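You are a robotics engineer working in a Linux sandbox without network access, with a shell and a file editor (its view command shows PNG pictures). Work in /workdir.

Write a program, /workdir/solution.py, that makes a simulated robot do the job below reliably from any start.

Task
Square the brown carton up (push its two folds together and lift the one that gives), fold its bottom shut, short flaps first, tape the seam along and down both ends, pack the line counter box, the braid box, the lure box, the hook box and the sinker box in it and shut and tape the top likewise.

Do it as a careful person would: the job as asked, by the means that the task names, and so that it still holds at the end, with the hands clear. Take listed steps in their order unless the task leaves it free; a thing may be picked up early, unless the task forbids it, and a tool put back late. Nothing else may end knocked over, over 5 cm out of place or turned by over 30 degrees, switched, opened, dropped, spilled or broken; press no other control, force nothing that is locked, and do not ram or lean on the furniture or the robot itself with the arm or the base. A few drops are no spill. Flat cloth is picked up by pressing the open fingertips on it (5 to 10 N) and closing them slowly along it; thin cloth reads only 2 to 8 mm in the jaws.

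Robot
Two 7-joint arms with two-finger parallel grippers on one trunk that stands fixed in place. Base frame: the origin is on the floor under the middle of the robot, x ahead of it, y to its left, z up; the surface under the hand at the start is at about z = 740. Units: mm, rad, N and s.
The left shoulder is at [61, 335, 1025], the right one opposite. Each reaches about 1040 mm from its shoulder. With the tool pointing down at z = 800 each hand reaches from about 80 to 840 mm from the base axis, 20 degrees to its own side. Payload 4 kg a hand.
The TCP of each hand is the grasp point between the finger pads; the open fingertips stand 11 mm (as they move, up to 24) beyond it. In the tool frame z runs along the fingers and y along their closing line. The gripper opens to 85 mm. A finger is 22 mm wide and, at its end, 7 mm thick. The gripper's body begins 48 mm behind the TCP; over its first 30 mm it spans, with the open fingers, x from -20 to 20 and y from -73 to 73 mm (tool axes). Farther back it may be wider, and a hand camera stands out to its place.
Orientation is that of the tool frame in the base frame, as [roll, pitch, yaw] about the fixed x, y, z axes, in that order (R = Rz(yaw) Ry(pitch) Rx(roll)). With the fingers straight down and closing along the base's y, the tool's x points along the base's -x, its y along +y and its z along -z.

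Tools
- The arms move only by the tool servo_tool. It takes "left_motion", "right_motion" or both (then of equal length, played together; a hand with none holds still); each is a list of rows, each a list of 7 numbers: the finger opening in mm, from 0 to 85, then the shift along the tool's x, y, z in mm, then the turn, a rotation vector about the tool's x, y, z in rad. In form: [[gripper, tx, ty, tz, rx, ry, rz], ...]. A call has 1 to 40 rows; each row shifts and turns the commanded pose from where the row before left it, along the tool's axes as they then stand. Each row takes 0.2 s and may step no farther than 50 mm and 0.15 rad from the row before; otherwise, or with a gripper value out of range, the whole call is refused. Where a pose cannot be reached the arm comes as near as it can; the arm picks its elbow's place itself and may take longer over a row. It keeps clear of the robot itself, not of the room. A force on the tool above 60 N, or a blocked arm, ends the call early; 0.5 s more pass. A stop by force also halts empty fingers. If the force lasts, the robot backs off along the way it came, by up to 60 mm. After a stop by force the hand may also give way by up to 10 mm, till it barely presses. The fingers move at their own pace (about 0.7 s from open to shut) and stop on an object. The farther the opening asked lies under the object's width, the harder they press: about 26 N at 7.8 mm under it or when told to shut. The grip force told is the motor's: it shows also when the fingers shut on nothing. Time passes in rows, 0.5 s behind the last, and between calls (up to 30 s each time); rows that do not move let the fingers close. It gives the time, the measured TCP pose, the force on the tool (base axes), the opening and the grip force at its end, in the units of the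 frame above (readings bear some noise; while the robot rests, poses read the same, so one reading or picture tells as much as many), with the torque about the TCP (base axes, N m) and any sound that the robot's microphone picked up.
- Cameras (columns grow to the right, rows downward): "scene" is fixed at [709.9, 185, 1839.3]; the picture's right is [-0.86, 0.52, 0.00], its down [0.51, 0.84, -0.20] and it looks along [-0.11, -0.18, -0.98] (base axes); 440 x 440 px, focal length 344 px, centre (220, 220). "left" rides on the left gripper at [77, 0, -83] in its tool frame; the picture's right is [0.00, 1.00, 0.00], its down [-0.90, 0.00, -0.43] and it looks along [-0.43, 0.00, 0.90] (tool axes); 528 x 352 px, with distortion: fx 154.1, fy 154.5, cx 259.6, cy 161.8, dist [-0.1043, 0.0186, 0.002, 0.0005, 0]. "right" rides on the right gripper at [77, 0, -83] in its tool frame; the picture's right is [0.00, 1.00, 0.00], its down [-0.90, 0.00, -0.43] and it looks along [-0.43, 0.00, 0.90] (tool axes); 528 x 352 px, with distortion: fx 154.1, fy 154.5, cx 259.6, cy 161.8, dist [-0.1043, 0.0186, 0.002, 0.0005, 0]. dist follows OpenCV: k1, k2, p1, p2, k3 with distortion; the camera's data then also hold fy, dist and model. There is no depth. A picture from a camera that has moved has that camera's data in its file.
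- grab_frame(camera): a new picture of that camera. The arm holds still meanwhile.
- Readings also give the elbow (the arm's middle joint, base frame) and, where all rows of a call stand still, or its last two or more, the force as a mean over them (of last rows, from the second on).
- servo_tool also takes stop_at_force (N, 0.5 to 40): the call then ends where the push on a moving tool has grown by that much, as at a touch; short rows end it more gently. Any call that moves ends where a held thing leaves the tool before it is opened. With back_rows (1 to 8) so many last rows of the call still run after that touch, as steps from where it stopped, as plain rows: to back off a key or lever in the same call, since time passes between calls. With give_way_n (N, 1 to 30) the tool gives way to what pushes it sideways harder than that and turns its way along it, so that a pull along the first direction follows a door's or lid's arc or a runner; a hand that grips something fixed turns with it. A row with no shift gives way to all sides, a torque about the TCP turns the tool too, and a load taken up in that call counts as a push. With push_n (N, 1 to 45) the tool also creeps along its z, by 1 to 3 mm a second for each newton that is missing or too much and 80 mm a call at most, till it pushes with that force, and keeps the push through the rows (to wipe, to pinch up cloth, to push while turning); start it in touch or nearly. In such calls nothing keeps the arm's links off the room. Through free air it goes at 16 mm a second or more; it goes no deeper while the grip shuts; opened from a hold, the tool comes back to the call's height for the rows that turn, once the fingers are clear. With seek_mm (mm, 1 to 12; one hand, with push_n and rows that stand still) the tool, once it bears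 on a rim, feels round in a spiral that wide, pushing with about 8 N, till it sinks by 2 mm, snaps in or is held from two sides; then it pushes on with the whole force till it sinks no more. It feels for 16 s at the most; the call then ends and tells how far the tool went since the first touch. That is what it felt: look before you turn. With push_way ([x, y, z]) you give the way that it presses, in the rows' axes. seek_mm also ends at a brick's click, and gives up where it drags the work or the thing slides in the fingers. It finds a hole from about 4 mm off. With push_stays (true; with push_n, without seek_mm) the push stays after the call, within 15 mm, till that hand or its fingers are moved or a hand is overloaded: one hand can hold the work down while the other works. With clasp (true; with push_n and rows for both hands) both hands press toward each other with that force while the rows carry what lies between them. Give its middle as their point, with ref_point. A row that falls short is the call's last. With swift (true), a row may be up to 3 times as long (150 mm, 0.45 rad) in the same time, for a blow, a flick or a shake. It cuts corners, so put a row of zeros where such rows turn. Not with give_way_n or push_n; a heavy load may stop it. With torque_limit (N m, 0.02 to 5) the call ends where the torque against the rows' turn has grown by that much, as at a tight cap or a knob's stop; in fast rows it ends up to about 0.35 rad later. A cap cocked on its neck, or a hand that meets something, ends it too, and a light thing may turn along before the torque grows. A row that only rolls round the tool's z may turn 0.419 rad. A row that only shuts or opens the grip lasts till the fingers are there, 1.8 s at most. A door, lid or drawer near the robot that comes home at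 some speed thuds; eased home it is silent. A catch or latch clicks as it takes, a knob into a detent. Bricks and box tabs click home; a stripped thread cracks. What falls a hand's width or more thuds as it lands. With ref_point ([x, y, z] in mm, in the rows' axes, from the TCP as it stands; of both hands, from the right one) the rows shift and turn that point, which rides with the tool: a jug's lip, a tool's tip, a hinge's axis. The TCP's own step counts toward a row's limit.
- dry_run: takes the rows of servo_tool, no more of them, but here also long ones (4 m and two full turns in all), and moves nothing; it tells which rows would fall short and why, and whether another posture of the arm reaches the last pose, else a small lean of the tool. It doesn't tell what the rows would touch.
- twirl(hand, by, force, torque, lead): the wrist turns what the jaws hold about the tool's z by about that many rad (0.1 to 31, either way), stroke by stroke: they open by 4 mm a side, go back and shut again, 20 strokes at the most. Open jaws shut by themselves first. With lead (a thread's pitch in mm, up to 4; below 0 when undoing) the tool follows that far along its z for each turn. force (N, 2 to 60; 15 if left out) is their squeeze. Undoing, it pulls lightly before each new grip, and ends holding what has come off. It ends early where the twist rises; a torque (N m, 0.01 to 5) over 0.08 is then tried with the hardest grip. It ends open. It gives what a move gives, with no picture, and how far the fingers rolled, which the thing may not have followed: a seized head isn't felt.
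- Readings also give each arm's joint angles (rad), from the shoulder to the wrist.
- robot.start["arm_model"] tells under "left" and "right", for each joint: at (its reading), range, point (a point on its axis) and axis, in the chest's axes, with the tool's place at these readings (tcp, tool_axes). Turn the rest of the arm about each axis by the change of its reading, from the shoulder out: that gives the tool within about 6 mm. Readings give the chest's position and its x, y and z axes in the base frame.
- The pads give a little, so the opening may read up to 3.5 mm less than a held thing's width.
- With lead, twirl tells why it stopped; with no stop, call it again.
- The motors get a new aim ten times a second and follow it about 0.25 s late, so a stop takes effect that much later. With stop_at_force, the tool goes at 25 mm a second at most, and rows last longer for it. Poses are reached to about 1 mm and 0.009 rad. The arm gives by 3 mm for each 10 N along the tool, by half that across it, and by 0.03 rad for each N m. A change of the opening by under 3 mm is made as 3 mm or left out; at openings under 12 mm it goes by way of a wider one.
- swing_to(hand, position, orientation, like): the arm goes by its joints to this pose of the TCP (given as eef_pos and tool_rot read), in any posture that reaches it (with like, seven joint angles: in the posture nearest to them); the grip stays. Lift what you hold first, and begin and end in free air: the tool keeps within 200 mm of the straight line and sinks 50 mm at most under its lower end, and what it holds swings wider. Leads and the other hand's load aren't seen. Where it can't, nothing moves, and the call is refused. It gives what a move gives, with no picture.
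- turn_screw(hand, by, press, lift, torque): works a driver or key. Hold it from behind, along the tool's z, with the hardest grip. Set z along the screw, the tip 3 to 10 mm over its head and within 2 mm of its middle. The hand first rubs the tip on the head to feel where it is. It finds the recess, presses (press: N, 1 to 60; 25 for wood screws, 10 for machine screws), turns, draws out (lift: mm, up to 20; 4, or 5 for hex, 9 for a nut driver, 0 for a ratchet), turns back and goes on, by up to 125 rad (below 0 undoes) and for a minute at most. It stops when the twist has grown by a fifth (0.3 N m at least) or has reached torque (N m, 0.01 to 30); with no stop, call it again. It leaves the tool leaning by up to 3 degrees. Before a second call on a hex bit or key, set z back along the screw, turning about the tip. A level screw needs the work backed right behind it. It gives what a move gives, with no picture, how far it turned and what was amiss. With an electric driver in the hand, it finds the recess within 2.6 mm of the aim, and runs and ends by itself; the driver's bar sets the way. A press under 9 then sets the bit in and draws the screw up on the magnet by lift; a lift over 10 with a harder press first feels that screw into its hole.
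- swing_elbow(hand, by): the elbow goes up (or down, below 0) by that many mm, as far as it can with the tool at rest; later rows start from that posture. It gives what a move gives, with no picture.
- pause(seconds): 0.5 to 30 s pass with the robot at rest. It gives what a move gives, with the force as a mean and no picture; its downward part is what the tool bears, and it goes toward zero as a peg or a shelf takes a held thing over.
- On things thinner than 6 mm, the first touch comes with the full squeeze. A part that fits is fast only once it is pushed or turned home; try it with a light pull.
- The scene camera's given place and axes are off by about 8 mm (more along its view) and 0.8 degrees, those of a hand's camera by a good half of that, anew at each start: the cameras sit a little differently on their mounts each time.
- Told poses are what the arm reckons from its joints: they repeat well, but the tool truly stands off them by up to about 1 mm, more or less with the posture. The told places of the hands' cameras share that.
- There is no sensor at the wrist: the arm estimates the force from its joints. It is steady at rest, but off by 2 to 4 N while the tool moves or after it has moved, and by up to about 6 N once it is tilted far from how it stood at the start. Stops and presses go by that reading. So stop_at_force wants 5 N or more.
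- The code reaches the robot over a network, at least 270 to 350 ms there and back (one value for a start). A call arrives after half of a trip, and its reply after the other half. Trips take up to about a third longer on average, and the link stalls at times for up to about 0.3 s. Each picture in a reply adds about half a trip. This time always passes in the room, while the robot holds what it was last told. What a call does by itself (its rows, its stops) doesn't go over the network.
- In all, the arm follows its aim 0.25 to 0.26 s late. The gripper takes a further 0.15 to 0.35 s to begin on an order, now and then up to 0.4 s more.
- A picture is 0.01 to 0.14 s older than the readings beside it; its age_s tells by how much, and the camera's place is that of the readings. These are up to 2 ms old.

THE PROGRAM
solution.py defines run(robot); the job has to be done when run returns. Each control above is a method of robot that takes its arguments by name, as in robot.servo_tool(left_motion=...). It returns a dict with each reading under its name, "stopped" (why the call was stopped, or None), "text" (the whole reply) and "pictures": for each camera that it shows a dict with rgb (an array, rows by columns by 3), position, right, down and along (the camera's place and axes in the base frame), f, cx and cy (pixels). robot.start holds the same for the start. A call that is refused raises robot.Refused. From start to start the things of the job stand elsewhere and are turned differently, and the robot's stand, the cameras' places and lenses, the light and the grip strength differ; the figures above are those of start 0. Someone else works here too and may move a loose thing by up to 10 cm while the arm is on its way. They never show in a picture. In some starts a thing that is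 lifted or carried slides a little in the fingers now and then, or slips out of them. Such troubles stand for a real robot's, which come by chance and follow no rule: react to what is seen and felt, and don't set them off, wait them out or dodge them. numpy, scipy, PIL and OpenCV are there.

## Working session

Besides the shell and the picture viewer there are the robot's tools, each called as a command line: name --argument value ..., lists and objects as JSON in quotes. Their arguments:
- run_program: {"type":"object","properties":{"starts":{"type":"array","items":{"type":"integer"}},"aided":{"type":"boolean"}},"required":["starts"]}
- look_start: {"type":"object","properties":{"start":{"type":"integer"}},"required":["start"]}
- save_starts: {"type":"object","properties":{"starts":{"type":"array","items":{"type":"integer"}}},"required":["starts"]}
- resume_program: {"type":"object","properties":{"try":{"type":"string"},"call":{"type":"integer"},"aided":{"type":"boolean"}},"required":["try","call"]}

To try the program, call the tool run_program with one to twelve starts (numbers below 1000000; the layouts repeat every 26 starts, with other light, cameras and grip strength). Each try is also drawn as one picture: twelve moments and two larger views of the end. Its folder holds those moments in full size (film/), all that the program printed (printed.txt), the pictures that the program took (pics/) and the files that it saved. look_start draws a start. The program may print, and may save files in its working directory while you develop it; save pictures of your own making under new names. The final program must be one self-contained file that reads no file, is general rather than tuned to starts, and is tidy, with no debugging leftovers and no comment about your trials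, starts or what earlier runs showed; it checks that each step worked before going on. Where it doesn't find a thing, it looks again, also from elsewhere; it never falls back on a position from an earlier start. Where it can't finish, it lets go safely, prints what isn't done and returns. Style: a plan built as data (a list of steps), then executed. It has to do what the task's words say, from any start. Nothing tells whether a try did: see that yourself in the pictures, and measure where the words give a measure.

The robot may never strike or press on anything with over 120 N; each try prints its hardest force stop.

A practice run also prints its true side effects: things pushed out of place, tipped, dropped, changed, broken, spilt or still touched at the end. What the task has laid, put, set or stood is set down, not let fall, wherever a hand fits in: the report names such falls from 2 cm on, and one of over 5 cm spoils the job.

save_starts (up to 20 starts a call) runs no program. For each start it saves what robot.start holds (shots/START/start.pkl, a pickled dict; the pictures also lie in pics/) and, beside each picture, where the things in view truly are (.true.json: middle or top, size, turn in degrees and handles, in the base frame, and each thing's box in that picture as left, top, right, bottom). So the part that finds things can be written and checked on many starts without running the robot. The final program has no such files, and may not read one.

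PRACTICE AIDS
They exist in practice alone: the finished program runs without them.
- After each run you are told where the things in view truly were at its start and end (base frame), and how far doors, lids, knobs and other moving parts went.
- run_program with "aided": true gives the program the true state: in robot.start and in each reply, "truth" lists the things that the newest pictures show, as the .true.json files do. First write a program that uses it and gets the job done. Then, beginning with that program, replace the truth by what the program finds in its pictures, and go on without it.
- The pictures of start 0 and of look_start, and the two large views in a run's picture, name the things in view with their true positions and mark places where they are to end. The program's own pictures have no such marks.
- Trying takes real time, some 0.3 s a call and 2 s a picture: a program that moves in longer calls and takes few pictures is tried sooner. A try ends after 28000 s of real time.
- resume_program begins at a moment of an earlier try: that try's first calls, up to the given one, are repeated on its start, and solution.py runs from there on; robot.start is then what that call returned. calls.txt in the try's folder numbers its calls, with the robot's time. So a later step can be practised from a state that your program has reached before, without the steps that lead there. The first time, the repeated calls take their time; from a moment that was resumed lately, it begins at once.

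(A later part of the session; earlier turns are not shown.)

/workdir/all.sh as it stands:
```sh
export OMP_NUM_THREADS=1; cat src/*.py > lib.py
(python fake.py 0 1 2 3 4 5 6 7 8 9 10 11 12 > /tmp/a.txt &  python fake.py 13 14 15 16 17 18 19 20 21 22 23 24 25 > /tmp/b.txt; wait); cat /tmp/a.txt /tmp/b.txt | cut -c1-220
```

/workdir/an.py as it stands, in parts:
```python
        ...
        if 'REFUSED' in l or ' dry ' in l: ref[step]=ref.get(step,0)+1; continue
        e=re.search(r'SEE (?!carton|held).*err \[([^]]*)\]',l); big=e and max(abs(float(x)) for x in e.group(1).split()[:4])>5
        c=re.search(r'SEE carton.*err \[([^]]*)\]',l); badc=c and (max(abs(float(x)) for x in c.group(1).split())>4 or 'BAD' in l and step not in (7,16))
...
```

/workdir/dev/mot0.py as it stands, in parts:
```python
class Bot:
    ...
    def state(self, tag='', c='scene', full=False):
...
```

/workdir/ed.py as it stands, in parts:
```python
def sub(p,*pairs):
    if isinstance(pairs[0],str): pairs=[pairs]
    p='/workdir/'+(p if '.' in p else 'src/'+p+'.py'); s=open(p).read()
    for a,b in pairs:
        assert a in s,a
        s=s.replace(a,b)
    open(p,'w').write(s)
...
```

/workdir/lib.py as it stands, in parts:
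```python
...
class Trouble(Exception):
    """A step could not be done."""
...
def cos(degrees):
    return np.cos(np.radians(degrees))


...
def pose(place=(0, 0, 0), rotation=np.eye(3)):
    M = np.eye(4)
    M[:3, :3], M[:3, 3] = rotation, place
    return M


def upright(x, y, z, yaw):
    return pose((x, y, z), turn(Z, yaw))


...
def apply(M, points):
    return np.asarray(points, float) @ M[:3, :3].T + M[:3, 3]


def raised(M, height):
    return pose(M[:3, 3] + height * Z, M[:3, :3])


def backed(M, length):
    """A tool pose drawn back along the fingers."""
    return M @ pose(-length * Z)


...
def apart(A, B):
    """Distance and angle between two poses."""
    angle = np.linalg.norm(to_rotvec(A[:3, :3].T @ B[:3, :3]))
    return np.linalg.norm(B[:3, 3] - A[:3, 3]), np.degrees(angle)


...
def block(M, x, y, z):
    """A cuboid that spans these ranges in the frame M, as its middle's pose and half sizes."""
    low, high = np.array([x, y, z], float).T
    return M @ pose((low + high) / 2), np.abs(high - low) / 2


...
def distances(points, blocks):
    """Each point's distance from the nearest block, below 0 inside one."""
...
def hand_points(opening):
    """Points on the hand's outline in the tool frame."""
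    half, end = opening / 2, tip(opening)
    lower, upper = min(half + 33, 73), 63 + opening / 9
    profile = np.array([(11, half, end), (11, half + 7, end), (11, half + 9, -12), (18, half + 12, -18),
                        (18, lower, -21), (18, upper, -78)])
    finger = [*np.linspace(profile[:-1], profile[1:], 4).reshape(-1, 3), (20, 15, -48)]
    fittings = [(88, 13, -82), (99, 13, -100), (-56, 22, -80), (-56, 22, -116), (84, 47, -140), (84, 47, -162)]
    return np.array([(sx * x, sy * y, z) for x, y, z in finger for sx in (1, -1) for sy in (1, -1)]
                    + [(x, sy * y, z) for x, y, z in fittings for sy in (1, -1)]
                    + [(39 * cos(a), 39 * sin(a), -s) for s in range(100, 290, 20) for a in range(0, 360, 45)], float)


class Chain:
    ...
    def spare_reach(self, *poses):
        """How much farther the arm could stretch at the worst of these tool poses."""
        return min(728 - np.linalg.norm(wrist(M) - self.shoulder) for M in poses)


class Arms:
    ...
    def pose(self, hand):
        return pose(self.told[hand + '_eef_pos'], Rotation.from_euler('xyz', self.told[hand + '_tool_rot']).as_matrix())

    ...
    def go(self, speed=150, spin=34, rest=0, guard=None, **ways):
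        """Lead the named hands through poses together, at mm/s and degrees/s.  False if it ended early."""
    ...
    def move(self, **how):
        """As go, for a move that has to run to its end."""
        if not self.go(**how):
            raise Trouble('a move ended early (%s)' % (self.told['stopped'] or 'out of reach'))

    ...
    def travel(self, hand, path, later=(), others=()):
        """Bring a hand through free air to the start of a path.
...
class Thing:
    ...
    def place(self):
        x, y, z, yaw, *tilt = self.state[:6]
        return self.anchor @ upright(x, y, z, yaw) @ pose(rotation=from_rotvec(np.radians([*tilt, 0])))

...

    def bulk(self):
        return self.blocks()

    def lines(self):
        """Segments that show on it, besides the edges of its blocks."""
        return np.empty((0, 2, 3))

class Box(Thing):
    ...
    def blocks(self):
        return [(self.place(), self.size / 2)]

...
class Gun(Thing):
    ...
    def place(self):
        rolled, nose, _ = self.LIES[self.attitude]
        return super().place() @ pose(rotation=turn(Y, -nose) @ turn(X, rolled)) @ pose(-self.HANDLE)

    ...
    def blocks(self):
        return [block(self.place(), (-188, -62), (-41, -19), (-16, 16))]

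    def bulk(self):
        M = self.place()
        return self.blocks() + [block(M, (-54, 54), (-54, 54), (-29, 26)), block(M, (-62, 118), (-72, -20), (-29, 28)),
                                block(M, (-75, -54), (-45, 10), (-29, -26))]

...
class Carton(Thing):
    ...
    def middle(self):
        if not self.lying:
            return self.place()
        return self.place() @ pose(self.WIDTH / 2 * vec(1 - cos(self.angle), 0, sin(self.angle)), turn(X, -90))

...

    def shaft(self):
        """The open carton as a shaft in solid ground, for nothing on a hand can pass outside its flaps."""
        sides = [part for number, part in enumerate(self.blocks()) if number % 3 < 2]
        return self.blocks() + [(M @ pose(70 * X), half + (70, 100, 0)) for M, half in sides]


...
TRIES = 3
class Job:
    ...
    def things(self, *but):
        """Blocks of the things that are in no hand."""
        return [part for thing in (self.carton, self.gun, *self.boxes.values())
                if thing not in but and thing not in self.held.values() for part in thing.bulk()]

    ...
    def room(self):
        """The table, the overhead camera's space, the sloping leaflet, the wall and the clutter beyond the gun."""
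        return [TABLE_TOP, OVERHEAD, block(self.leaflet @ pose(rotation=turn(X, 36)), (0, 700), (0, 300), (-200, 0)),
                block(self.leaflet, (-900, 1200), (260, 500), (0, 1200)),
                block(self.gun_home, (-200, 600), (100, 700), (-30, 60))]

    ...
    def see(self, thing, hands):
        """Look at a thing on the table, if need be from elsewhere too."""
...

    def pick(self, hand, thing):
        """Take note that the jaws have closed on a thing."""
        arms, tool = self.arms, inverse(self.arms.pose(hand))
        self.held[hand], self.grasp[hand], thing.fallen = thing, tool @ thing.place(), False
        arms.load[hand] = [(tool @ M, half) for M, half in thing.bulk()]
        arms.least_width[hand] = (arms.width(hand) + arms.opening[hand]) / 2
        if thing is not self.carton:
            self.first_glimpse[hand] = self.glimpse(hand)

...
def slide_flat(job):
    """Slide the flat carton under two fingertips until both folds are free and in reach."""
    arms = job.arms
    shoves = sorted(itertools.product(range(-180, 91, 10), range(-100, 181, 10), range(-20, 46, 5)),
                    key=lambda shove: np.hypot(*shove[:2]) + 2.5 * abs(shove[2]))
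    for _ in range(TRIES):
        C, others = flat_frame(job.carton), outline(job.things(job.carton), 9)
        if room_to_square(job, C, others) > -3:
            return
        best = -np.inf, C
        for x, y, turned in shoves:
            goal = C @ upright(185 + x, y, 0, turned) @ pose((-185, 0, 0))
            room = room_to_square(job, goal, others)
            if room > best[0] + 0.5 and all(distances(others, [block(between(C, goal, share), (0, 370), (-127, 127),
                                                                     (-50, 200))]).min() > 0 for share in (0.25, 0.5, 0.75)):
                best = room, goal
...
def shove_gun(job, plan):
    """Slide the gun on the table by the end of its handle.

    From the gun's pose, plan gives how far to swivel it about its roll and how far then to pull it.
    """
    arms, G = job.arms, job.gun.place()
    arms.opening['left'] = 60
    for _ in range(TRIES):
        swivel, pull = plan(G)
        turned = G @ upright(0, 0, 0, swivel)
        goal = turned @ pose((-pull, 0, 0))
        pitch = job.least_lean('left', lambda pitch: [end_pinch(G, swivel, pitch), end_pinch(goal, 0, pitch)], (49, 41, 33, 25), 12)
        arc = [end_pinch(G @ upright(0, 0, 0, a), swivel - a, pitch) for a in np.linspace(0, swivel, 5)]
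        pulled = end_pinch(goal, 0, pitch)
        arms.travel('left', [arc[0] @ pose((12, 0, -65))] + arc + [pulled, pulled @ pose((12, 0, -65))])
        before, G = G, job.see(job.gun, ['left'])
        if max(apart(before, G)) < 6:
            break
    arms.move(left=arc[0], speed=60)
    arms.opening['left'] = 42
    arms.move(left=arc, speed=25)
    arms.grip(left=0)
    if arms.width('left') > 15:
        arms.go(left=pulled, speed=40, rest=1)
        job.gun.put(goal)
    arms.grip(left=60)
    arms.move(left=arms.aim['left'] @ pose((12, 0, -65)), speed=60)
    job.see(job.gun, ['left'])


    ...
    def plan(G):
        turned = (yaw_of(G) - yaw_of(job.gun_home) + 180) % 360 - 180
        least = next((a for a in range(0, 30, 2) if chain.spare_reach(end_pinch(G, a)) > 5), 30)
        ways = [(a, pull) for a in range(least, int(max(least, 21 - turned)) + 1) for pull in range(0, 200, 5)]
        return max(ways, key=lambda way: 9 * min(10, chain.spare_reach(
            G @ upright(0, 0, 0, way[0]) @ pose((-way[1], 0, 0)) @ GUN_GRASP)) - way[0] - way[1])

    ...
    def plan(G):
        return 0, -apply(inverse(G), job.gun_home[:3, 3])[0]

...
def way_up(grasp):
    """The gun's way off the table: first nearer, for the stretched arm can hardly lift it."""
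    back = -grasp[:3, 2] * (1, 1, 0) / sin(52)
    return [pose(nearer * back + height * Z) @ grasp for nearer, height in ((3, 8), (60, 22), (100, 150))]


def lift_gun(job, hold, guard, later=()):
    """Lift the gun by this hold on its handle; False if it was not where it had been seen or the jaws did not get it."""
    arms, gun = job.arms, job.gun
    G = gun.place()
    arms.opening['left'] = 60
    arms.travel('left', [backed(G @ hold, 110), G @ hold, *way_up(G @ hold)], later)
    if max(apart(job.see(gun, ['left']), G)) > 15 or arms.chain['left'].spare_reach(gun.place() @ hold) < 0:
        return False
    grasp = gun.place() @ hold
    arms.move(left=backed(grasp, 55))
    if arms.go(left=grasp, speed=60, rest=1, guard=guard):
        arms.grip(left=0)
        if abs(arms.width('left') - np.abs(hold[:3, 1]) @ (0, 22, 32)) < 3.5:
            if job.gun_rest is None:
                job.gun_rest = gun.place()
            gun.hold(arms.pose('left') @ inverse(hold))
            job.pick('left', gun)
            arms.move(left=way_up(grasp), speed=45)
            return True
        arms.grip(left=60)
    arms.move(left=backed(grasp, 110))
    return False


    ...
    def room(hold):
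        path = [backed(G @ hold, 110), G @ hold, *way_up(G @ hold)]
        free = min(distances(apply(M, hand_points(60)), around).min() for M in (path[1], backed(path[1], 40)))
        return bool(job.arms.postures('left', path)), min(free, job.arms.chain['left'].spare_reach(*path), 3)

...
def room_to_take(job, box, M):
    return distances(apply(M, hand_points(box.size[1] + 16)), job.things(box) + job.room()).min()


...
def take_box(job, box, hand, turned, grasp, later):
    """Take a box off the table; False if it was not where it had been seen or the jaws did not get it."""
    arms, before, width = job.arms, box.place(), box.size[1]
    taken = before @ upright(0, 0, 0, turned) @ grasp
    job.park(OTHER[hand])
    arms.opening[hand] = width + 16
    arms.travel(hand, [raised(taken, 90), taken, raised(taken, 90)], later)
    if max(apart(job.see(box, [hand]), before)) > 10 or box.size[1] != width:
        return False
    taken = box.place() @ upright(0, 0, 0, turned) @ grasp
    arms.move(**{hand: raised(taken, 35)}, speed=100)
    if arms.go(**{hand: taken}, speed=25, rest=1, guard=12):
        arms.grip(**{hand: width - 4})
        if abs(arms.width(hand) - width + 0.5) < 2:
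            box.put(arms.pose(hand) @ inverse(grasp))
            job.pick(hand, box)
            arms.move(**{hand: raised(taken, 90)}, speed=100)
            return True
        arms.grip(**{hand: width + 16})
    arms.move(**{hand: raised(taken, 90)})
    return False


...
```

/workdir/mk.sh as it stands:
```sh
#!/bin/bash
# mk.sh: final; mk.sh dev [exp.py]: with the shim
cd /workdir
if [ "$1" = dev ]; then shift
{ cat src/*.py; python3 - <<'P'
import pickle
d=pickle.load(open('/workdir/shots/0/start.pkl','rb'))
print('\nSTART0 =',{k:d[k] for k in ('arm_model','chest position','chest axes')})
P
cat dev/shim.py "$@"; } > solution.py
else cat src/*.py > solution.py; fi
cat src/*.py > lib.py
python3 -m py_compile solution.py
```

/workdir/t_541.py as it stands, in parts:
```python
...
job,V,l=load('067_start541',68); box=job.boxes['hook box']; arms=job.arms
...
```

```bash
cd /workdir && python - <<'E'
from ed import sub
sub('src/30_things.py','''    def shaft(self):''','''    def bulk(self):
        """With its inside filled while it stands, so that no part of a hand reaches over a wall unnoticed."""
        top, bottom = self.HINGE[0] + self.FLAP * cos(self.state[7:].reshape(2, 4).max(axis=1))
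        return self.blocks() + ([] if self.lying else [block(self.middle(), (-109, 109), (-73, 73), (-bottom, top))])

    def shaft(self):''')
sub('src/20_arms.py',"""    fittings = [(88, 13, -82), (99, 13, -100), (-56, 22, -80), (-56, 22, -116), (84, 47, -140), (84, 47, -162)]""",
"""    fittings = [(64, 13, -95), (88, 13, -82), (99, 13, -100), (-56, 22, -80), (-56, 22, -116),
                (50, 47, -140), (84, 16, -140), (84, 47, -140), (84, 47, -162)]""")
sub('src/50_job.py','''    def pick(self, hand, thing):''','''    def approach(self, hand, thing, path, later=()):
        """Bring a hand to the start of its path to a thing and look again; gives how far the thing is off its place."""
        before = thing.place()
        self.arms.travel(hand, path, later)
        there = self.arms.aim[hand]
        off = max(apart(self.see(thing, [hand]), before))
        if self.arms.aim[hand] is not there:      # it had to go and look from elsewhere
            self.arms.travel(hand, path, later)
        return off

    def pick(self, hand, thing):''')
sub('src/70_shut.py',"""    arms, G = job.arms, job.gun.place()
    arms.opening['left'] = 60
    for _ in range(TRIES):
        swivel, pull = plan(G)
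""","""    arms = job.arms
    arms.opening['left'] = 60
    for _ in range(TRIES):
        G = job.gun.place()
        swivel, pull = plan(G)
""")
sub('src/70_shut.py',"""        arms.travel('left', [arc[0] @ pose((12, 0, -65))] + arc + [pulled, pulled @ pose((12, 0, -65))])
        before, G = G, job.see(job.gun, ['left'])
        if max(apart(before, G)) < 6:
            break
""","""        if job.approach('left', job.gun, [arc[0] @ pose((12, 0, -65))] + arc + [pulled, pulled @ pose((12, 0, -65))]) < 6:
            break
    else:
        raise Trouble('the tape gun does not lie still')
""")
sub('src/70_shut.py',"""    G = gun.place()
    arms.opening['left'] = 60
    arms.travel('left', [backed(G @ hold, 110), G @ hold, *way_up(G @ hold)], later)
    if max(apart(job.see(gun, ['left']), G)) > 15 or arms.chain['left'].spare_reach(gun.place() @ hold) < 0:
        return False
    grasp = gun.place() @ hold
""","""    grasp = gun.place() @ hold
    arms.opening['left'] = 60
    off = job.approach('left', gun, [backed(grasp, 110), grasp, *way_up(grasp)], later)
    grasp = gun.place() @ hold
    if off > 15 or arms.chain['left'].spare_reach(grasp) < 0:
        return False
""")
sub('src/80_pack.py',"""    return distances(apply(M, hand_points(box.size[1] + 16)), job.things(box) + job.room()).min()
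""","""    points = apply(M, hand_points(box.size[1] + 16))
    return min(distances(points, job.things(box) + job.room()).min(), distances(points, job.carton.bulk()).min() - 8)
""")
sub('src/80_pack.py',"""    arms, before, width = job.arms, box.place(), box.size[1]
    taken = before @ upright(0, 0, 0, turned) @ grasp
""","""    arms, width = job.arms, box.size[1]
    taken = box.place() @ upright(0, 0, 0, turned) @ grasp
""")
sub('src/80_pack.py',"""    arms.travel(hand, [raised(taken, 90), taken, raised(taken, 90)], later)
    if max(apart(job.see(box, [hand]), before)) > 10 or box.size[1] != width:
        return False
    taken = box.place() @ upright(0, 0, 0, turned) @ grasp
    arms.move(**{hand: raised(taken, 35)}, speed=100)
    if arms.go(**{hand: taken}, speed=25, rest=1, guard=12):""","""    if job.approach(hand, box, [raised(taken, 90), taken, raised(taken, 90)], later) > 10 or box.size[1] != width:
        return False
    taken = box.place() @ upright(0, 0, 0, turned) @ grasp
    if arms.go(**{hand: [raised(taken, 60), taken]}, speed=25, rest=1, guard=12):""")
E
cat src/*.py > lib.py; python t_541.py; sed -n 70,120p fake.py
```

```text
[645.2  72.6 792.   89.1   0.2   0.   91.6  -1.3   0.2  -0.8   1.7  90.   90.   90.   90. ] [ 657.1 -124.6  752.   119.2    0.     0. ]
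(60, 1) right 0 free 11.352990930148053 [  99.   13. -100.] [645.6 -77.4 901.8]
[[  -0.5    0.9   -0.2  663. ]
 [   0.8    0.5    0.3 -135.1]
 [   0.3    0.    -0.9  774. ]
 [   0.     0.     0.     1. ]]
LOGS=[]; _pw=lib.packing_way
def pw(job,box,*a):
    w=_pw(job,box,*a)
    if w is None: LOGS.append('NONE')
    else:
        H=inverse(job.carton.middle())@w[3]; LOGS.append('%s%.0f/%.0f'%(w[0][0],np.degrees(np.arcsin(H[2,1])),np.degrees(np.arcsin(w[2][0,2]))))
    return w
lib.packing_way=pw
_travel=Arms.travel
def travel(a,hand,path,later=(),**k):
    try: _travel(a,hand,path,later,**k)
    except Trouble:
        if len(sys.argv)<6:
            import rv; np.set_printoptions(precision=0); ch=a.chain[hand]; P=ch.postures(path,a.joints(hand),a.body(OTHER[hand])); print('  spare',[round(ch.spare_reach(M)) for M in path],'postures',len(P),'carton',job.carton.state[[0,1,3]],'gun',job.gun.state[[0,1,3]],job.gun_home[:2,3])
            for _,q in P[:2]: print('  ',100*q,end=' '); rv.rooms(job,hand,[q])
            if hasattr(f,'pre'): print('  before',f.pre)
            start,goal=a.aim[hand],path[0]; top=max(start[2,3],goal[2,3]); print('  now',start[:3,3],100*a.joints(hand),'turn',apart(start,goal))
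            for extra in (None,0,100):
                via=[] if extra is None else [a.aloft(hand,M,top+extra-M[2,3]) for M in (start,goal)]
                lead=ch.follow([start]+via+[goal],a.joints(hand)); print('  ',extra,end=' '); rv.rooms(job,hand,lead[::2]) if lead is not None else print('no follow')
        raise
    f.pre=(100*a.joints(hand),a.aim[hand][:3,3]); t=a.chain[hand].follow(path,a.joints(hand)); ch=a.chain[hand]
    r=-1 if t is None else np.minimum(t-ch.low,ch.high-t).min(0)
    if np.min(r)<0.05: f.low('limit q%d'%(np.argmin(r)+1),100*np.min(r))
Arms.travel=travel
for n in map(int,sys.argv[1:]):
    t0=time.time(); f=Fake(n); job=f.job=Job(f); l=L[n]; f.step=0; info=[]; tight=[]
    job.stand_by(vec(600,60,780))
    job.carton.put(upright(*l['o'],744,l['yaw'])@pose((185,0,0))); job.gun.put(upright(*l['hub'][:2],769,l['hub'][2])); job.gun_home=job.gun.place()
    for k,b in job.boxes.items():
        c,y,_=l['boxes'].get(k,((300,0),0,0)); b.put(upright(*c,b.state[2],y))
    job.box_places=[b.place()[:2,3] for b in job.boxes.values()]
    job.edge=upright(*l['edge'][0],740,l['edge'][1]); job.leaflet=upright(*l['leaf'][0],740,l['leaf'][1]+180)
    job.leaflet=job.leaflet@pose((apply(inverse(job.leaflet),job.gun.place()[:3,3])[0]+130,0,0))
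    try:
        for f.step,(name,step,*d) in list(enumerate(PLAN))[1:]:
            c0=job.carton.state[[0,1,3]].copy(); g0=job.gun.state[[0,1,3]].copy(); step(job,*d)
            if f.step==1: info.append('slide %s r%.0f'%(job.carton.state[[0,1,3]]-c0,room_to_square(job,flat_frame(job.carton),outline(job.things(job.carton),9))))
            if f.step==2: info.append('gun %s'%((job.gun.state[[0,1,3]]-g0+180)%360-180))
            if f.step in (4,8): info.append('%s'%job.carton.state[[0,1,3]]); tight.append('%s'%job.carton.state[[0,1,3]]+' '.join('%d:%.0f'%(k,v) for k,v in enumerate(()) if v<0))
    except Trouble as e: info.append('TROUBLE %d %s in %s'%(f.step,e,[x.name+':%d'%x.lineno for x in traceback.extract_tb(e.__traceback__)][1:-1]))
    print(n,*LOGS,end=' '); LOGS.clear()
    print(*tight,*(info if len(sys.argv)<5 else [x for x in info if 'TROUBLE' in x]),'sw',f.sw,'%.0fs'%(time.time()-t0),*['%d %s %s %.0f;'%(*k,v) for k,v in f.notes.items()],flush=True)
```

```bash
cd /workdir; sed -i 's/e and max(abs(float(x)) for x in e.group(1).split()\[:4\])>5/e and max(abs(float(x)) for x in e.group(1).split()[:4])>(9 if "gun" in l else 5)/' an.py; timeout 575 bash all.sh | grep "TROUBLE\|NONE\|thing\|arm-arm\|Error"; wc -l /tmp/a.txt /tmp/b.txt; ./mk.sh dev
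```

```text
0 r-15/0 l-11/-5 l15/-5 l15/10 l15/0 [600. 140. 110.] [620. 160. 110.] sw 24 26s 7 run_tape limit q7 3; 7 lay_gun_down limit q1 3; 9 set_box_in r arm-thing -21; 9 let_go r arm-thing -21; 9 sweep l arm-thing -22; 10 set_b
1 r-15/0 l-11/0 l11/-10 l15/0 l15/-15 [620.  70.  90.] [630.  90.  95.] sw 21 25s 9 set_box_in r arm-thing -21; 9 let_go r arm-thing -21; 9 sweep l arm-thing -22; 10 set_box_in l arm-thing -23; 10 let_go l arm-thing -23;
2 r-15/0 l-11/0 l11/-15 r11/20 l15/-20 [640.  70.  90.] [620.  50.  85.] sw 23 27s 9 set_box_in r arm-thing -21; 9 let_go r arm-thing -21; 9 sweep l arm-thing -22; 10 set_box_in l arm-thing -23; 10 let_go l arm-thing -23
3 r-15/0 l-11/0 r11/-10 [520.  90.  95.] [520.  90.  95.] TROUBLE 11 the right arm finds no way to [507.  63. 972.] in ['pack:2175', 'set_box_in:2056', 'travel:80'] sw 23 23s 9 set_box_in r arm-thing -21; 9 let_go r arm-
4 r-15/0 l-11/0 l15/-5 l15/0 l15/-5 [620.  90.  95.] [620. 110. 100.] sw 29 28s 9 set_box_in r arm-thing -21; 9 let_go r arm-thing -21; 9 sweep l REACH 346; 9 sweep l arm-thing -22; 10 set_box_in l arm-thing -23; 10 let_
5 l-15/0 r-15/20 l15/-5 l15/10 l15/0 [620. 110. 100.] [620. 130. 105.] sw 52 28s 9 set_box_in l arm-thing -21; 9 let_go l arm-thing -21; 9 sweep l arm-thing -22; 10 set_box_in r arm-thing -37; 10 let_go r arm-thing -37; 
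6 r-15/0 l-11/0 l15/-20 l15/10 l15/-5 [620. 140. 105.] [630. 140. 105.] sw 38 27s 9 set_box_in r arm-thing -21; 9 let_go r arm-thing -21; 9 sweep l REACH 345; 9 sweep l arm-thing -22; 10 set_box_in l arm-thing -23; 10 le
7 r-15/0 r-15/10 l15/-20 l15/0 l15/-10 [630.  90.  95.] [630.  90.  95.] sw 32 29s 9 set_box_in r arm-thing -21; 9 let_go r arm-thing -21; 9 sweep l arm-thing -22; 10 set_box_in r arm-thing -31; 10 let_go r arm-thing -31
8 r-15/0 l-11/0 l15/0 l15/10 l15/-5 [580. 110. 100.] [600. 120. 105.] sw 30 28s 9 set_box_in r arm-thing -21; 9 let_go r arm-thing -21; 9 sweep l arm-thing -22; 10 set_box_in l arm-thing -23; 10 let_go l arm-thing -23; 1
9 r-15/0 l-11/-5 l15/0 l15/10 l15/0 [560. 160. 110.] [600. 170. 110.] sw 22 25s 9 set_box_in r arm-thing -21; 9 let_go r arm-thing -21; 9 sweep l arm-thing -22; 10 set_box_in l arm-thing -26; 10 let_go l arm-thing -26; 1
10 l-15/0 l-15/20 l15/-5 l15/10 l15/0 [610. 130. 105.] [630. 140. 105.] sw 33 29s 9 set_box_in l arm-thing -21; 9 let_go l arm-thing -21; 9 sweep l arm-thing -22; 10 set_box_in l arm-thing -37; 10 let_go l arm-thing -37;
11 r-15/0 r-15/10 l11/-20 l11/0 l11/-20 [630.  40.  85.] [640.  60.  85.] sw 25 31s 3 overbend l table 1; 7 run_tape limit q7 3; 9 set_box_in r arm-thing -21; 9 let_go r arm-thing -21; 9 sweep l arm-thing -22; 10 set_box
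12 r-15/0 r-11/10 l11/-10 r7/20 l15/-15 [650.  90.  95.] [620.  70.  90.] sw 32 29s 9 set_box_in r arm-thing -21; 9 let_go r arm-thing -21; 9 sweep l arm-thing -22; 10 set_box_in r arm-thing -29; 10 let_go r arm-thing -2
13 r-15/0 r-11/10 l11/-10 l15/0 l15/-20 [600.  30.  80.] [620.  70.  90.] sw 33 27s 9 set_box_in r arm-thing -21; 9 let_go r arm-thing -21; 9 sweep l arm-thing -22; 10 set_box_in r arm-thing -29; 10 let_go r arm-thing -2
14 r-15/0 r-15/10 l15/-5 l15/10 l15/0 [580.  90.  95.] [610. 110. 100.] sw 41 27s 9 set_box_in r arm-thing -21; 9 let_go r arm-thing -21; 9 sweep l REACH 357; 9 sweep l arm-thing -22; 10 set_box_in r arm-thing -31; 10 le
15 r-15/0 r-15/10 l11/-10 l15/0 l15/-10 [630.  90.  95.] [630.  90.  95.] sw 28 26s 3 overbend l table 1; 9 set_box_in r arm-thing -21; 9 let_go r arm-thing -21; 9 sweep l arm-thing -22; 10 set_box_in r arm-thing -31; 10
16 r-15/0 l-11/10 r7/10 l11/0 l15/-20 [600.  30.  80.] [630.  70.  90.] sw 32 27s 9 set_box_in r arm-thing -21; 9 let_go r arm-thing -21; 9 sweep l arm-thing -22; 10 set_box_in l arm-thing -29; 10 let_go l arm-thing -29;
17 r-15/0 l-11/0 l11/-10 l15/0 l15/-10 [650.  90.  95.] [640. 120. 105.] sw 33 26s 9 set_box_in r arm-thing -21; 9 let_go r arm-thing -21; 9 sweep l REACH 337; 9 sweep l arm-thing -22; 10 set_box_in l arm-thing -23; 10 l
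18 r-15/0 l-11/0 l15/-5 l15/10 l15/0 [600. 120. 105.] [620. 140. 105.] sw 34 27s 7 run_tape limit q7 3; 9 set_box_in r arm-thing -21; 9 let_go r arm-thing -21; 9 sweep l REACH 354; 9 sweep l arm-thing -22; 10 set_box_in 
19 r-15/0 l-11/10 l11/-15 l11/0 l15/-20 [660.  90.  95.] [630.  70.  90.] sw 30 27s 3 overbend l table 1; 9 set_box_in r arm-thing -21; 9 let_go r arm-thing -21; 9 sweep l arm-thing -22; 10 set_box_in l arm-thing -29; 10
20 r-15/0 l-11/0 l15/-5 l15/10 l15/0 [590.  70.  90.] [600.  90.  95.] sw 28 27s 7 run_tape limit q7 3; 9 set_box_in r arm-thing -21; 9 let_go r arm-thing -21; 9 sweep l REACH 331; 9 sweep l arm-thing -22; 10 set_box_in 
21 r-15/0 l-11/0 l11/-15 r3/20 l15/-20 [660.  70.  95.] [640.  70.  90.] sw 38 36s 9 set_box_in r arm-thing -21; 9 let_go r arm-thing -21; 9 sweep l arm-thing -22; 10 set_box_in l arm-thing -23; 10 let_go l arm-thing -23
22 r-15/0 l-11/0 l11/-15 l15/0 l15/-10 [620.  90.  95.] [630.  90.  95.] sw 24 26s 9 set_box_in r arm-thing -21; 9 let_go r arm-thing -21; 9 sweep l arm-thing -22; 10 set_box_in l arm-thing -23; 10 let_go l arm-thing -23
23 r-15/0 l-11/0 l11/-10 l15/0 l15/-10 [640.  90.  95.] [640. 110. 100.] sw 24 25s 9 set_box_in r arm-thing -21; 9 let_go r arm-thing -21; 9 sweep l REACH 339; 9 sweep l arm-thing -22; 10 set_box_in l arm-thing -23; 10 l
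24 r-15/0 r-11/5 r15/5 r15/15 r15/10 [580.   0.  75.] [600.  10.  75.] sw 28 26s 7 run_tape limit q7 3; 9 set_box_in r arm-thing -21; 9 let_go r arm-thing -21; 9 sweep r arm-thing -22; 10 set_box_in r arm-thing -26; 10 l
25 r-15/0 l-15/20 l11/-10 l15/0 l15/-10 [660. 100. 100.] [650. 120. 105.] sw 37 28s 9 set_box_in r arm-thing -21; 9 let_go r arm-thing -21; 9 sweep l REACH 335; 9 sweep l arm-thing -22; 10 set_box_in l arm-thing -37; 10 
   13 /tmp/a.txt
   13 /tmp/b.txt
   26 total
```

```bash
cd /workdir && wc -l src/*.py && cat src/*.py > lib.py && timeout 500 python fake.py 3 2>&1 | tail -40
```

```text
   143 src/10_geometry.py
   355 src/20_arms.py
   161 src/30_things.py
   299 src/40_sight.py
   272 src/50_job.py
   203 src/60_square.py
   499 src/70_shut.py
   256 src/80_pack.py
    68 src/90_plan.py
  2256 total
  reach 9 11 19 [467. 220. 984.] [  50.   -5.   38.  243.  179.  -12. -253.]
  reach 9 0 8 [467. 220. 984.] [  50.   -5.   38.  243.  179.  -12. -253.]
  spare [10, 51] postures 5 carton [520.  90.  95.] gun [916. 223. -48.] [1023.  150.]
   [ 77. 103.  20.  45. -13. 192. 100.] [506.  63. 972.] 20 load-things; 
   [ 62. 108. -64.  43.  55. 196.  80.] [506.  63. 972.] 20 load-things; 
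  before (array([  52.,  101.,   45.,   86.,  -56.,  129., -179.]), array([677., -42., 864.]))
  now [ 614.  -72. 1124.] [  48.   76.   48.   52.  -51.  184. -194.] turn (np.float64(229.71740548228263), np.float64(170.04615442798988))
   None no follow
   0 no follow
   100 no follow
3 r-15/0 l-11/0 r11/-10 [520.  90.  95.] [520.  90.  95.] slide [0. 0. 0.] r18 gun [-4. -5.  3.] [520.  90.  95.] [520.  90.  95.] TROUBLE 11 the right arm finds no way to [507.  63. 972.] in ['pack:2175', 'set_box_in:2056', 'travel:80'] sw 23 23s 9 set_box_in r arm-thing -21; 9 let_go r arm-thing -21; 9 sweep l REACH 431; 9 sweep l arm-thing -22; 10 set_box_in l arm-thing -23; 10 let_go l arm-thing -23; 10 sweep l arm-thing -25;
```

```bash
cd /workdir && cat src/80_pack.py
```

```text
# ---------------------------------------------------------------- packing

FLOOR = TABLE + 8
SPARE_SLOTS = [(x, side) for x in (60, -60, 0, -15, 15, 70, -70, -35, 35) for side in (1, -1)]


def over_the_flaps(M):
    """The hand's pose raised till what it holds clears the carton's open flaps."""
    return raised(M, ON_BOTTOM + 180 - M[2, 3])


def box_grasp(box, lean, facing, off=0):
    """The hand's pose on a box, from above and closing across it."""
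    height = box.size[2] / 2
    return pose((off, 0, max(height + 3, 34 - height)), frame(vec(sin(lean), 0, -cos(lean)), facing * X))


def room_to_take(job, box, M):
    points = apply(M, hand_points(box.size[1] + 16))
    return min(distances(points, job.things(box) + job.room()).min(), distances(points, job.carton.bulk()).min() - 8)


def slot_pose(job, box, x, y, tilt):
    """A tilted box in the carton with its lowest edge just over the floor, or over the box that lies there."""
    W = job.carton.middle()
    below = first_hit(apply(W, (x, y, 100)), -Z[None], job.contents())[0]
    base = max(100 - below, FLOOR - ON_BOTTOM)
    return W @ pose((x, y, base + 3 + box.size[1] / 2 * abs(sin(tilt))), turn(X, tilt)) @ pose((0, 0, box.size[2] / 2))


def laid_flat(box, goal):
    """Where a box comes to lie that is let go at a goal."""
    lowest = outline([(goal, box.size / 2)], 2)[:, 2].min()
    return upright(*goal[:2, 3], lowest - 3 + box.size[2] / 2, yaw_of(goal))


def under_the_flaps(job, box, goal):
    """Whether a box at this goal leaves the flaps room to be folded."""
    laid = [(laid_flat(box, goal), box.size / 2)]
    return outline(laid, 2)[:, 2].max() < ON_BOTTOM + 30 + 12 * (box.attitude == 2) and \
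        min(farthest_fold(job, side, laid) for side in (1, -1)) > 108


def ways_in(job, box, x, side):
    """Marks, grasps and goals with which a box goes into a slot.

    The hand is nearly as wide as the carton, so it has to tilt to bring the box near the long wall on that side.
    """
    inside, ways = job.carton.shaft() + job.contents(), []
    for tilt in (15, 11, 7, 3):
        goals = [slot_pose(job, box, x, side * (y + 1.3 * tilt), side * tilt) for y in range(0, 15, 2)]
        goals = [goal for goal in goals if under_the_flaps(job, box, goal)]
        holds = itertools.product(range(-20, 21, 5), (1, -1), {0, -12 * np.sign(round(x / 60))})
        for lean, facing, off in holds if goals else ():
            grasp = box_grasp(box, lean, facing, off)
            shape = np.vstack([apply(grasp, hand_points(box.size[1] + 7)), outline([(pose(3 * Z), box.size / 2)], 9)])
            rooms = distances(np.vstack([apply(M, shape) for M in goals]), inside).reshape(len(goals), -1).min(axis=1)
            if rooms.max() > 0:
                ways.append((3 * min(rooms.max(), 5) + tilt - abs(lean) / 10 - abs(off) / 6, grasp, goals[rooms.argmax()]))
    return ways


def packing_way(job, box, ways):
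    """The best of these ways in for which a hand can take the box, or None: hand, the box's turn, grasp and goal."""
    chains, whole = job.arms.chain, []
    for (mark, grasp, goal), turned in itertools.product(ways, (0, 180)):
        taken = box.place() @ upright(0, 0, 0, turned) @ grasp
        free = room_to_take(job, box, taken)
        path = [raised(taken, 90), taken, raised(taken, 90), over_the_flaps(goal @ grasp), goal @ grasp]
        for hand in HANDS:
            reach = chains[hand].spare_reach(*path)
            if free > -6 and reach > 0:
                whole.append((mark + 2 * min(free, 8) + min(reach, 30) / 3, path, (hand, turned, grasp, goal)))
    whole.sort(key=lambda way: -way[0])
    return next((way for _, path, way in whole[:12] if chains[way[0]].postures(path, job.arms.joints(way[0]))), None)


def take_box(job, box, hand, turned, grasp, later):
    """Take a box off the table; False if it was not where it had been seen or the jaws did not get it."""
    arms, width = job.arms, box.size[1]
    taken = box.place() @ upright(0, 0, 0, turned) @ grasp
    job.park(OTHER[hand])
    arms.opening[hand] = width + 16
    if job.approach(hand, box, [raised(taken, 90), taken, raised(taken, 90)], later) > 10 or box.size[1] != width:
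        return False
    taken = box.place() @ upright(0, 0, 0, turned) @ grasp
    if arms.go(**{hand: [raised(taken, 60), taken]}, speed=25, rest=1, guard=12):
        arms.grip(**{hand: width - 4})
        if abs(arms.width(hand) - width + 0.5) < 2:
            box.put(arms.pose(hand) @ inverse(grasp))
            job.pick(hand, box)
            arms.move(**{hand: raised(taken, 90)}, speed=100)
            return True
        arms.grip(**{hand: width + 16})
    arms.move(**{hand: raised(taken, 90)})
    return False


def hand_over(job, box):
    """Set a box that neither hand can bring to its slot down in a free place that both reach."""
    arms, here = job.arms, box.place()

    def room(hand, M):
        return min(room_to_take(job, box, M), arms.chain[hand].spare_reach(M, raised(M, 90)) / 2, 25)

    hand, grasp = max(((hand, box_grasp(box, lean, facing)) for hand in HANDS for lean in (0, -20, 20) for facing in (1, -1)),
                      key=lambda way: room(way[0], here @ way[1]))
    spots = [upright(*(a + b) / 2, here[2, 3], yaw_of(here) + turned) for turned in (0, -45, 45, 90)
             for a, b in itertools.combinations_with_replacement(job.box_places, 2)]
    spot = max(spots, key=lambda M: min(room(hand, M @ grasp), room(OTHER[hand], M @ box_grasp(box, 0, 1))))
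    if take_box(job, box, hand, 0, grasp, [raised(spot @ grasp, 90), spot @ grasp]):
        arms.travel(hand, [raised(spot @ grasp, 90), spot @ grasp])
        arms.go(**{hand: raised(spot @ grasp, 1)}, speed=25, rest=1, guard=12)
        job.let_go(hand, box.size[1] + 16, spot)
        arms.move(**{hand: raised(arms.aim[hand], 90)})


def set_box_in(job, box, hand, goal):
    """Carry the held box over the carton, lower it into its slot and let go."""
    arms, slot = job.arms, inverse(job.carton.middle()) @ goal
    planned = goal @ inverse(job.grasp[hand])
    arms.travel(hand, [over_the_flaps(planned), planned])
    for aside in (0, 4, -4, 0):
        job.see_carton()
        goal = job.carton.middle() @ pose(aside * Y) @ slot
        slid = apply(inverse(job.grasp[hand]), job.present_grasp(hand)[:3, 3])
        planned = goal @ pose(-slid * (np.abs(slid) > 6)) @ inverse(job.grasp[hand])
        arms.move(**{hand: [over_the_flaps(planned), raised(planned, 70)]}, speed=80)
        arms.go(**{hand: planned}, speed=25, rest=1, guard=12)
        if arms.pose(hand)[2, 3] < planned[2, 3] + 12:
            break
        arms.move(**{hand: over_the_flaps(planned)}, speed=80)
    else:
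        raise Trouble('the %s does not go down into the carton' % box.name)
    job.let_go(hand, box.size[1] + 7, laid_flat(box, goal))
    arms.move(**{hand: over_the_flaps(arms.aim[hand])}, speed=100)


def see_inside(job, box, hand):
    """Fit a box in the carton to what a hand's camera sees from above; False if it is not seen there."""
    job.see_carton()
    views, W, first, attitude = job.take(hand, gain=2.5), job.carton.middle(), box.state.copy(), box.attitude
    others = job.carton.blocks() + job.contents(box)

    def fit(span, step, turns):
        search(box, views, span, step, turns, others)
        refine([box], views, others)
        inside = (np.abs(apply(inverse(W), box.place()[:3, 3])[:2]) < (100, 65)).all()
        return np.array(agreement(box, views, others)) * inside

    if box.fallen:
        box.state[:2] = W[:2, 3]
        bases = {FLOOR, *(round(M[2, 3] + half[2]) for M, half in job.contents(box))}
        edges, colour = best_attitude(box, lambda: fit(102, 6, range(0, 180, 10)), bases)
    else:
        edges, colour = fit(21, 3, range(-12, 13, 4))
    if edges + colour > 0.55 and edges > 0.3 and colour > 0.1:
        box.fallen = False
        return True
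    box.lie(attitude, FLOOR)
    box.state = first
    return False


def sweep(job, box):
    """Push a box in the carton against the far wall, to make room for the next row.

    The shut fingers go down beside it and open.  The hand's other side then bears on the carton, which stays put.
    """
    arms = job.arms
    for attempt in range(TRIES):
        corners = apply(inverse(job.carton.middle()), outline(box.blocks(), 2))
        x, side = np.clip(corners[:, 0].mean(), -42, 42), corners[:, 1].max()
        if side < -17 or side > 25:
            return
        R, y = frame(-Z, -np.sign(x) * X), max(side + 16 + 4 * attempt, 6)
        beside = hand_at(vec(x, y, -22), turn(X, (y - 6) / 1.8) @ R, (0, 0, 24))
        way = [pose((x, 0, 172), turn(X, -20) @ R), pose((x, 0, 90), turn(X, -4) @ R), raised(beside, 35), beside,
               hand_at(vec(x, 6, -22), R, (0, 0, 24))]
        hand = max(HANDS, key=lambda hand: arms.chain[hand].spare_reach(*job.carton.middle() @ way))
        job.park(OTHER[hand])
        arms.opening[hand] = 0
        arms.travel(hand, list(job.carton.middle() @ way))
        job.see_carton()
        way = list(job.carton.middle() @ way)
        arms.move(**{hand: way[:3]}, speed=80)
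        if arms.go(**{hand: way[3:]}, speed=25, guard=12):
            for opening in (14, 28, 42, 0):
                arms.grip(**{hand: opening})
            box.put(pose((-23 - side) * job.carton.middle()[:3, 1]) @ box.place())
        arms.move(**{hand: way[2::-1]}, speed=100)
        see_inside(job, box, hand)


def look_in(job, box):
    """Look for a box in the carton from straight above: where it was put, else anywhere and lying anyhow."""
    arms, W = job.arms, job.carton.middle()
    eyes = {hand: W @ camera_at(vec(-20 * SIDE[hand], 0, 300), vec(0, 0, -40), -SIDE[hand] * X) for hand in HANDS}
    hand = max(HANDS, key=lambda hand: arms.chain[hand].spare_reach(eyes[hand]))
    job.park(OTHER[hand])
    arms.opening[hand] = 85
    arms.travel(hand, [eyes[hand]])
    if not box.fallen and see_inside(job, box, hand):
        return True
    box.fallen = True
    return see_inside(job, box, hand)


def fell_in(job, box, hand):
    """After a box has slipped out of a hand: whether it has fallen into the carton."""
    job.let_go(hand, box.size[1] + 7, job.under(hand, TABLE + box.size[2] / 2))
    box.fallen = True
    job.arms.go(**{hand: over_the_flaps(job.arms.aim[hand])}, speed=100)
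    job.see_carton(hands=HANDS)
    return not job.sight(box, job.take()) and look_in(job, box)


def pack(job, name, slot):
    """Pack a box in its slot, or if that is not free in another one."""
    box, handed_over = job.boxes[name], False
    slots = [(slot[0] + shift, slot[1]) for shift in (0, 6, -6, 12, -12)] + SPARE_SLOTS
    for _ in range(3 * TRIES):
        if box in job.packed:
            return sweep(job, box) if slot[1] < 0 else None
        job.see_carton()
        job.see(box, HANDS)
        free = list(itertools.islice(filter(None, (ways_in(job, box, *slot) for slot in slots)), None if handed_over else 2))
        if not free:
            for other in job.packed:
                other.fallen = True
                look_in(job, other)
            raise Trouble('no place in the carton is free')
        way = next(filter(None, (packing_way(job, box, ways) for ways in free)), None)
        try:
            if way is None:
                handed_over = True
                hand_over(job, box)
                continue
            hand, turned, grasp, goal = way
            if take_box(job, box, hand, turned, grasp, [over_the_flaps(goal @ grasp), goal @ grasp]):
                set_box_in(job, box, hand, goal)
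                job.packed.append(box)
                if not see_inside(job, box, hand) and not look_in(job, box):
                    print('The %s was set down in the carton, but does not show there.' % name)
        except Lost:
            if fell_in(job, box, *job.held):
                job.packed.append(box)
    raise Trouble('the %s cannot be packed' % name)


def clear_hands(job):
    job.arms.grip(left=85, right=85)
    for hand in HANDS:
        job.park(hand)
```

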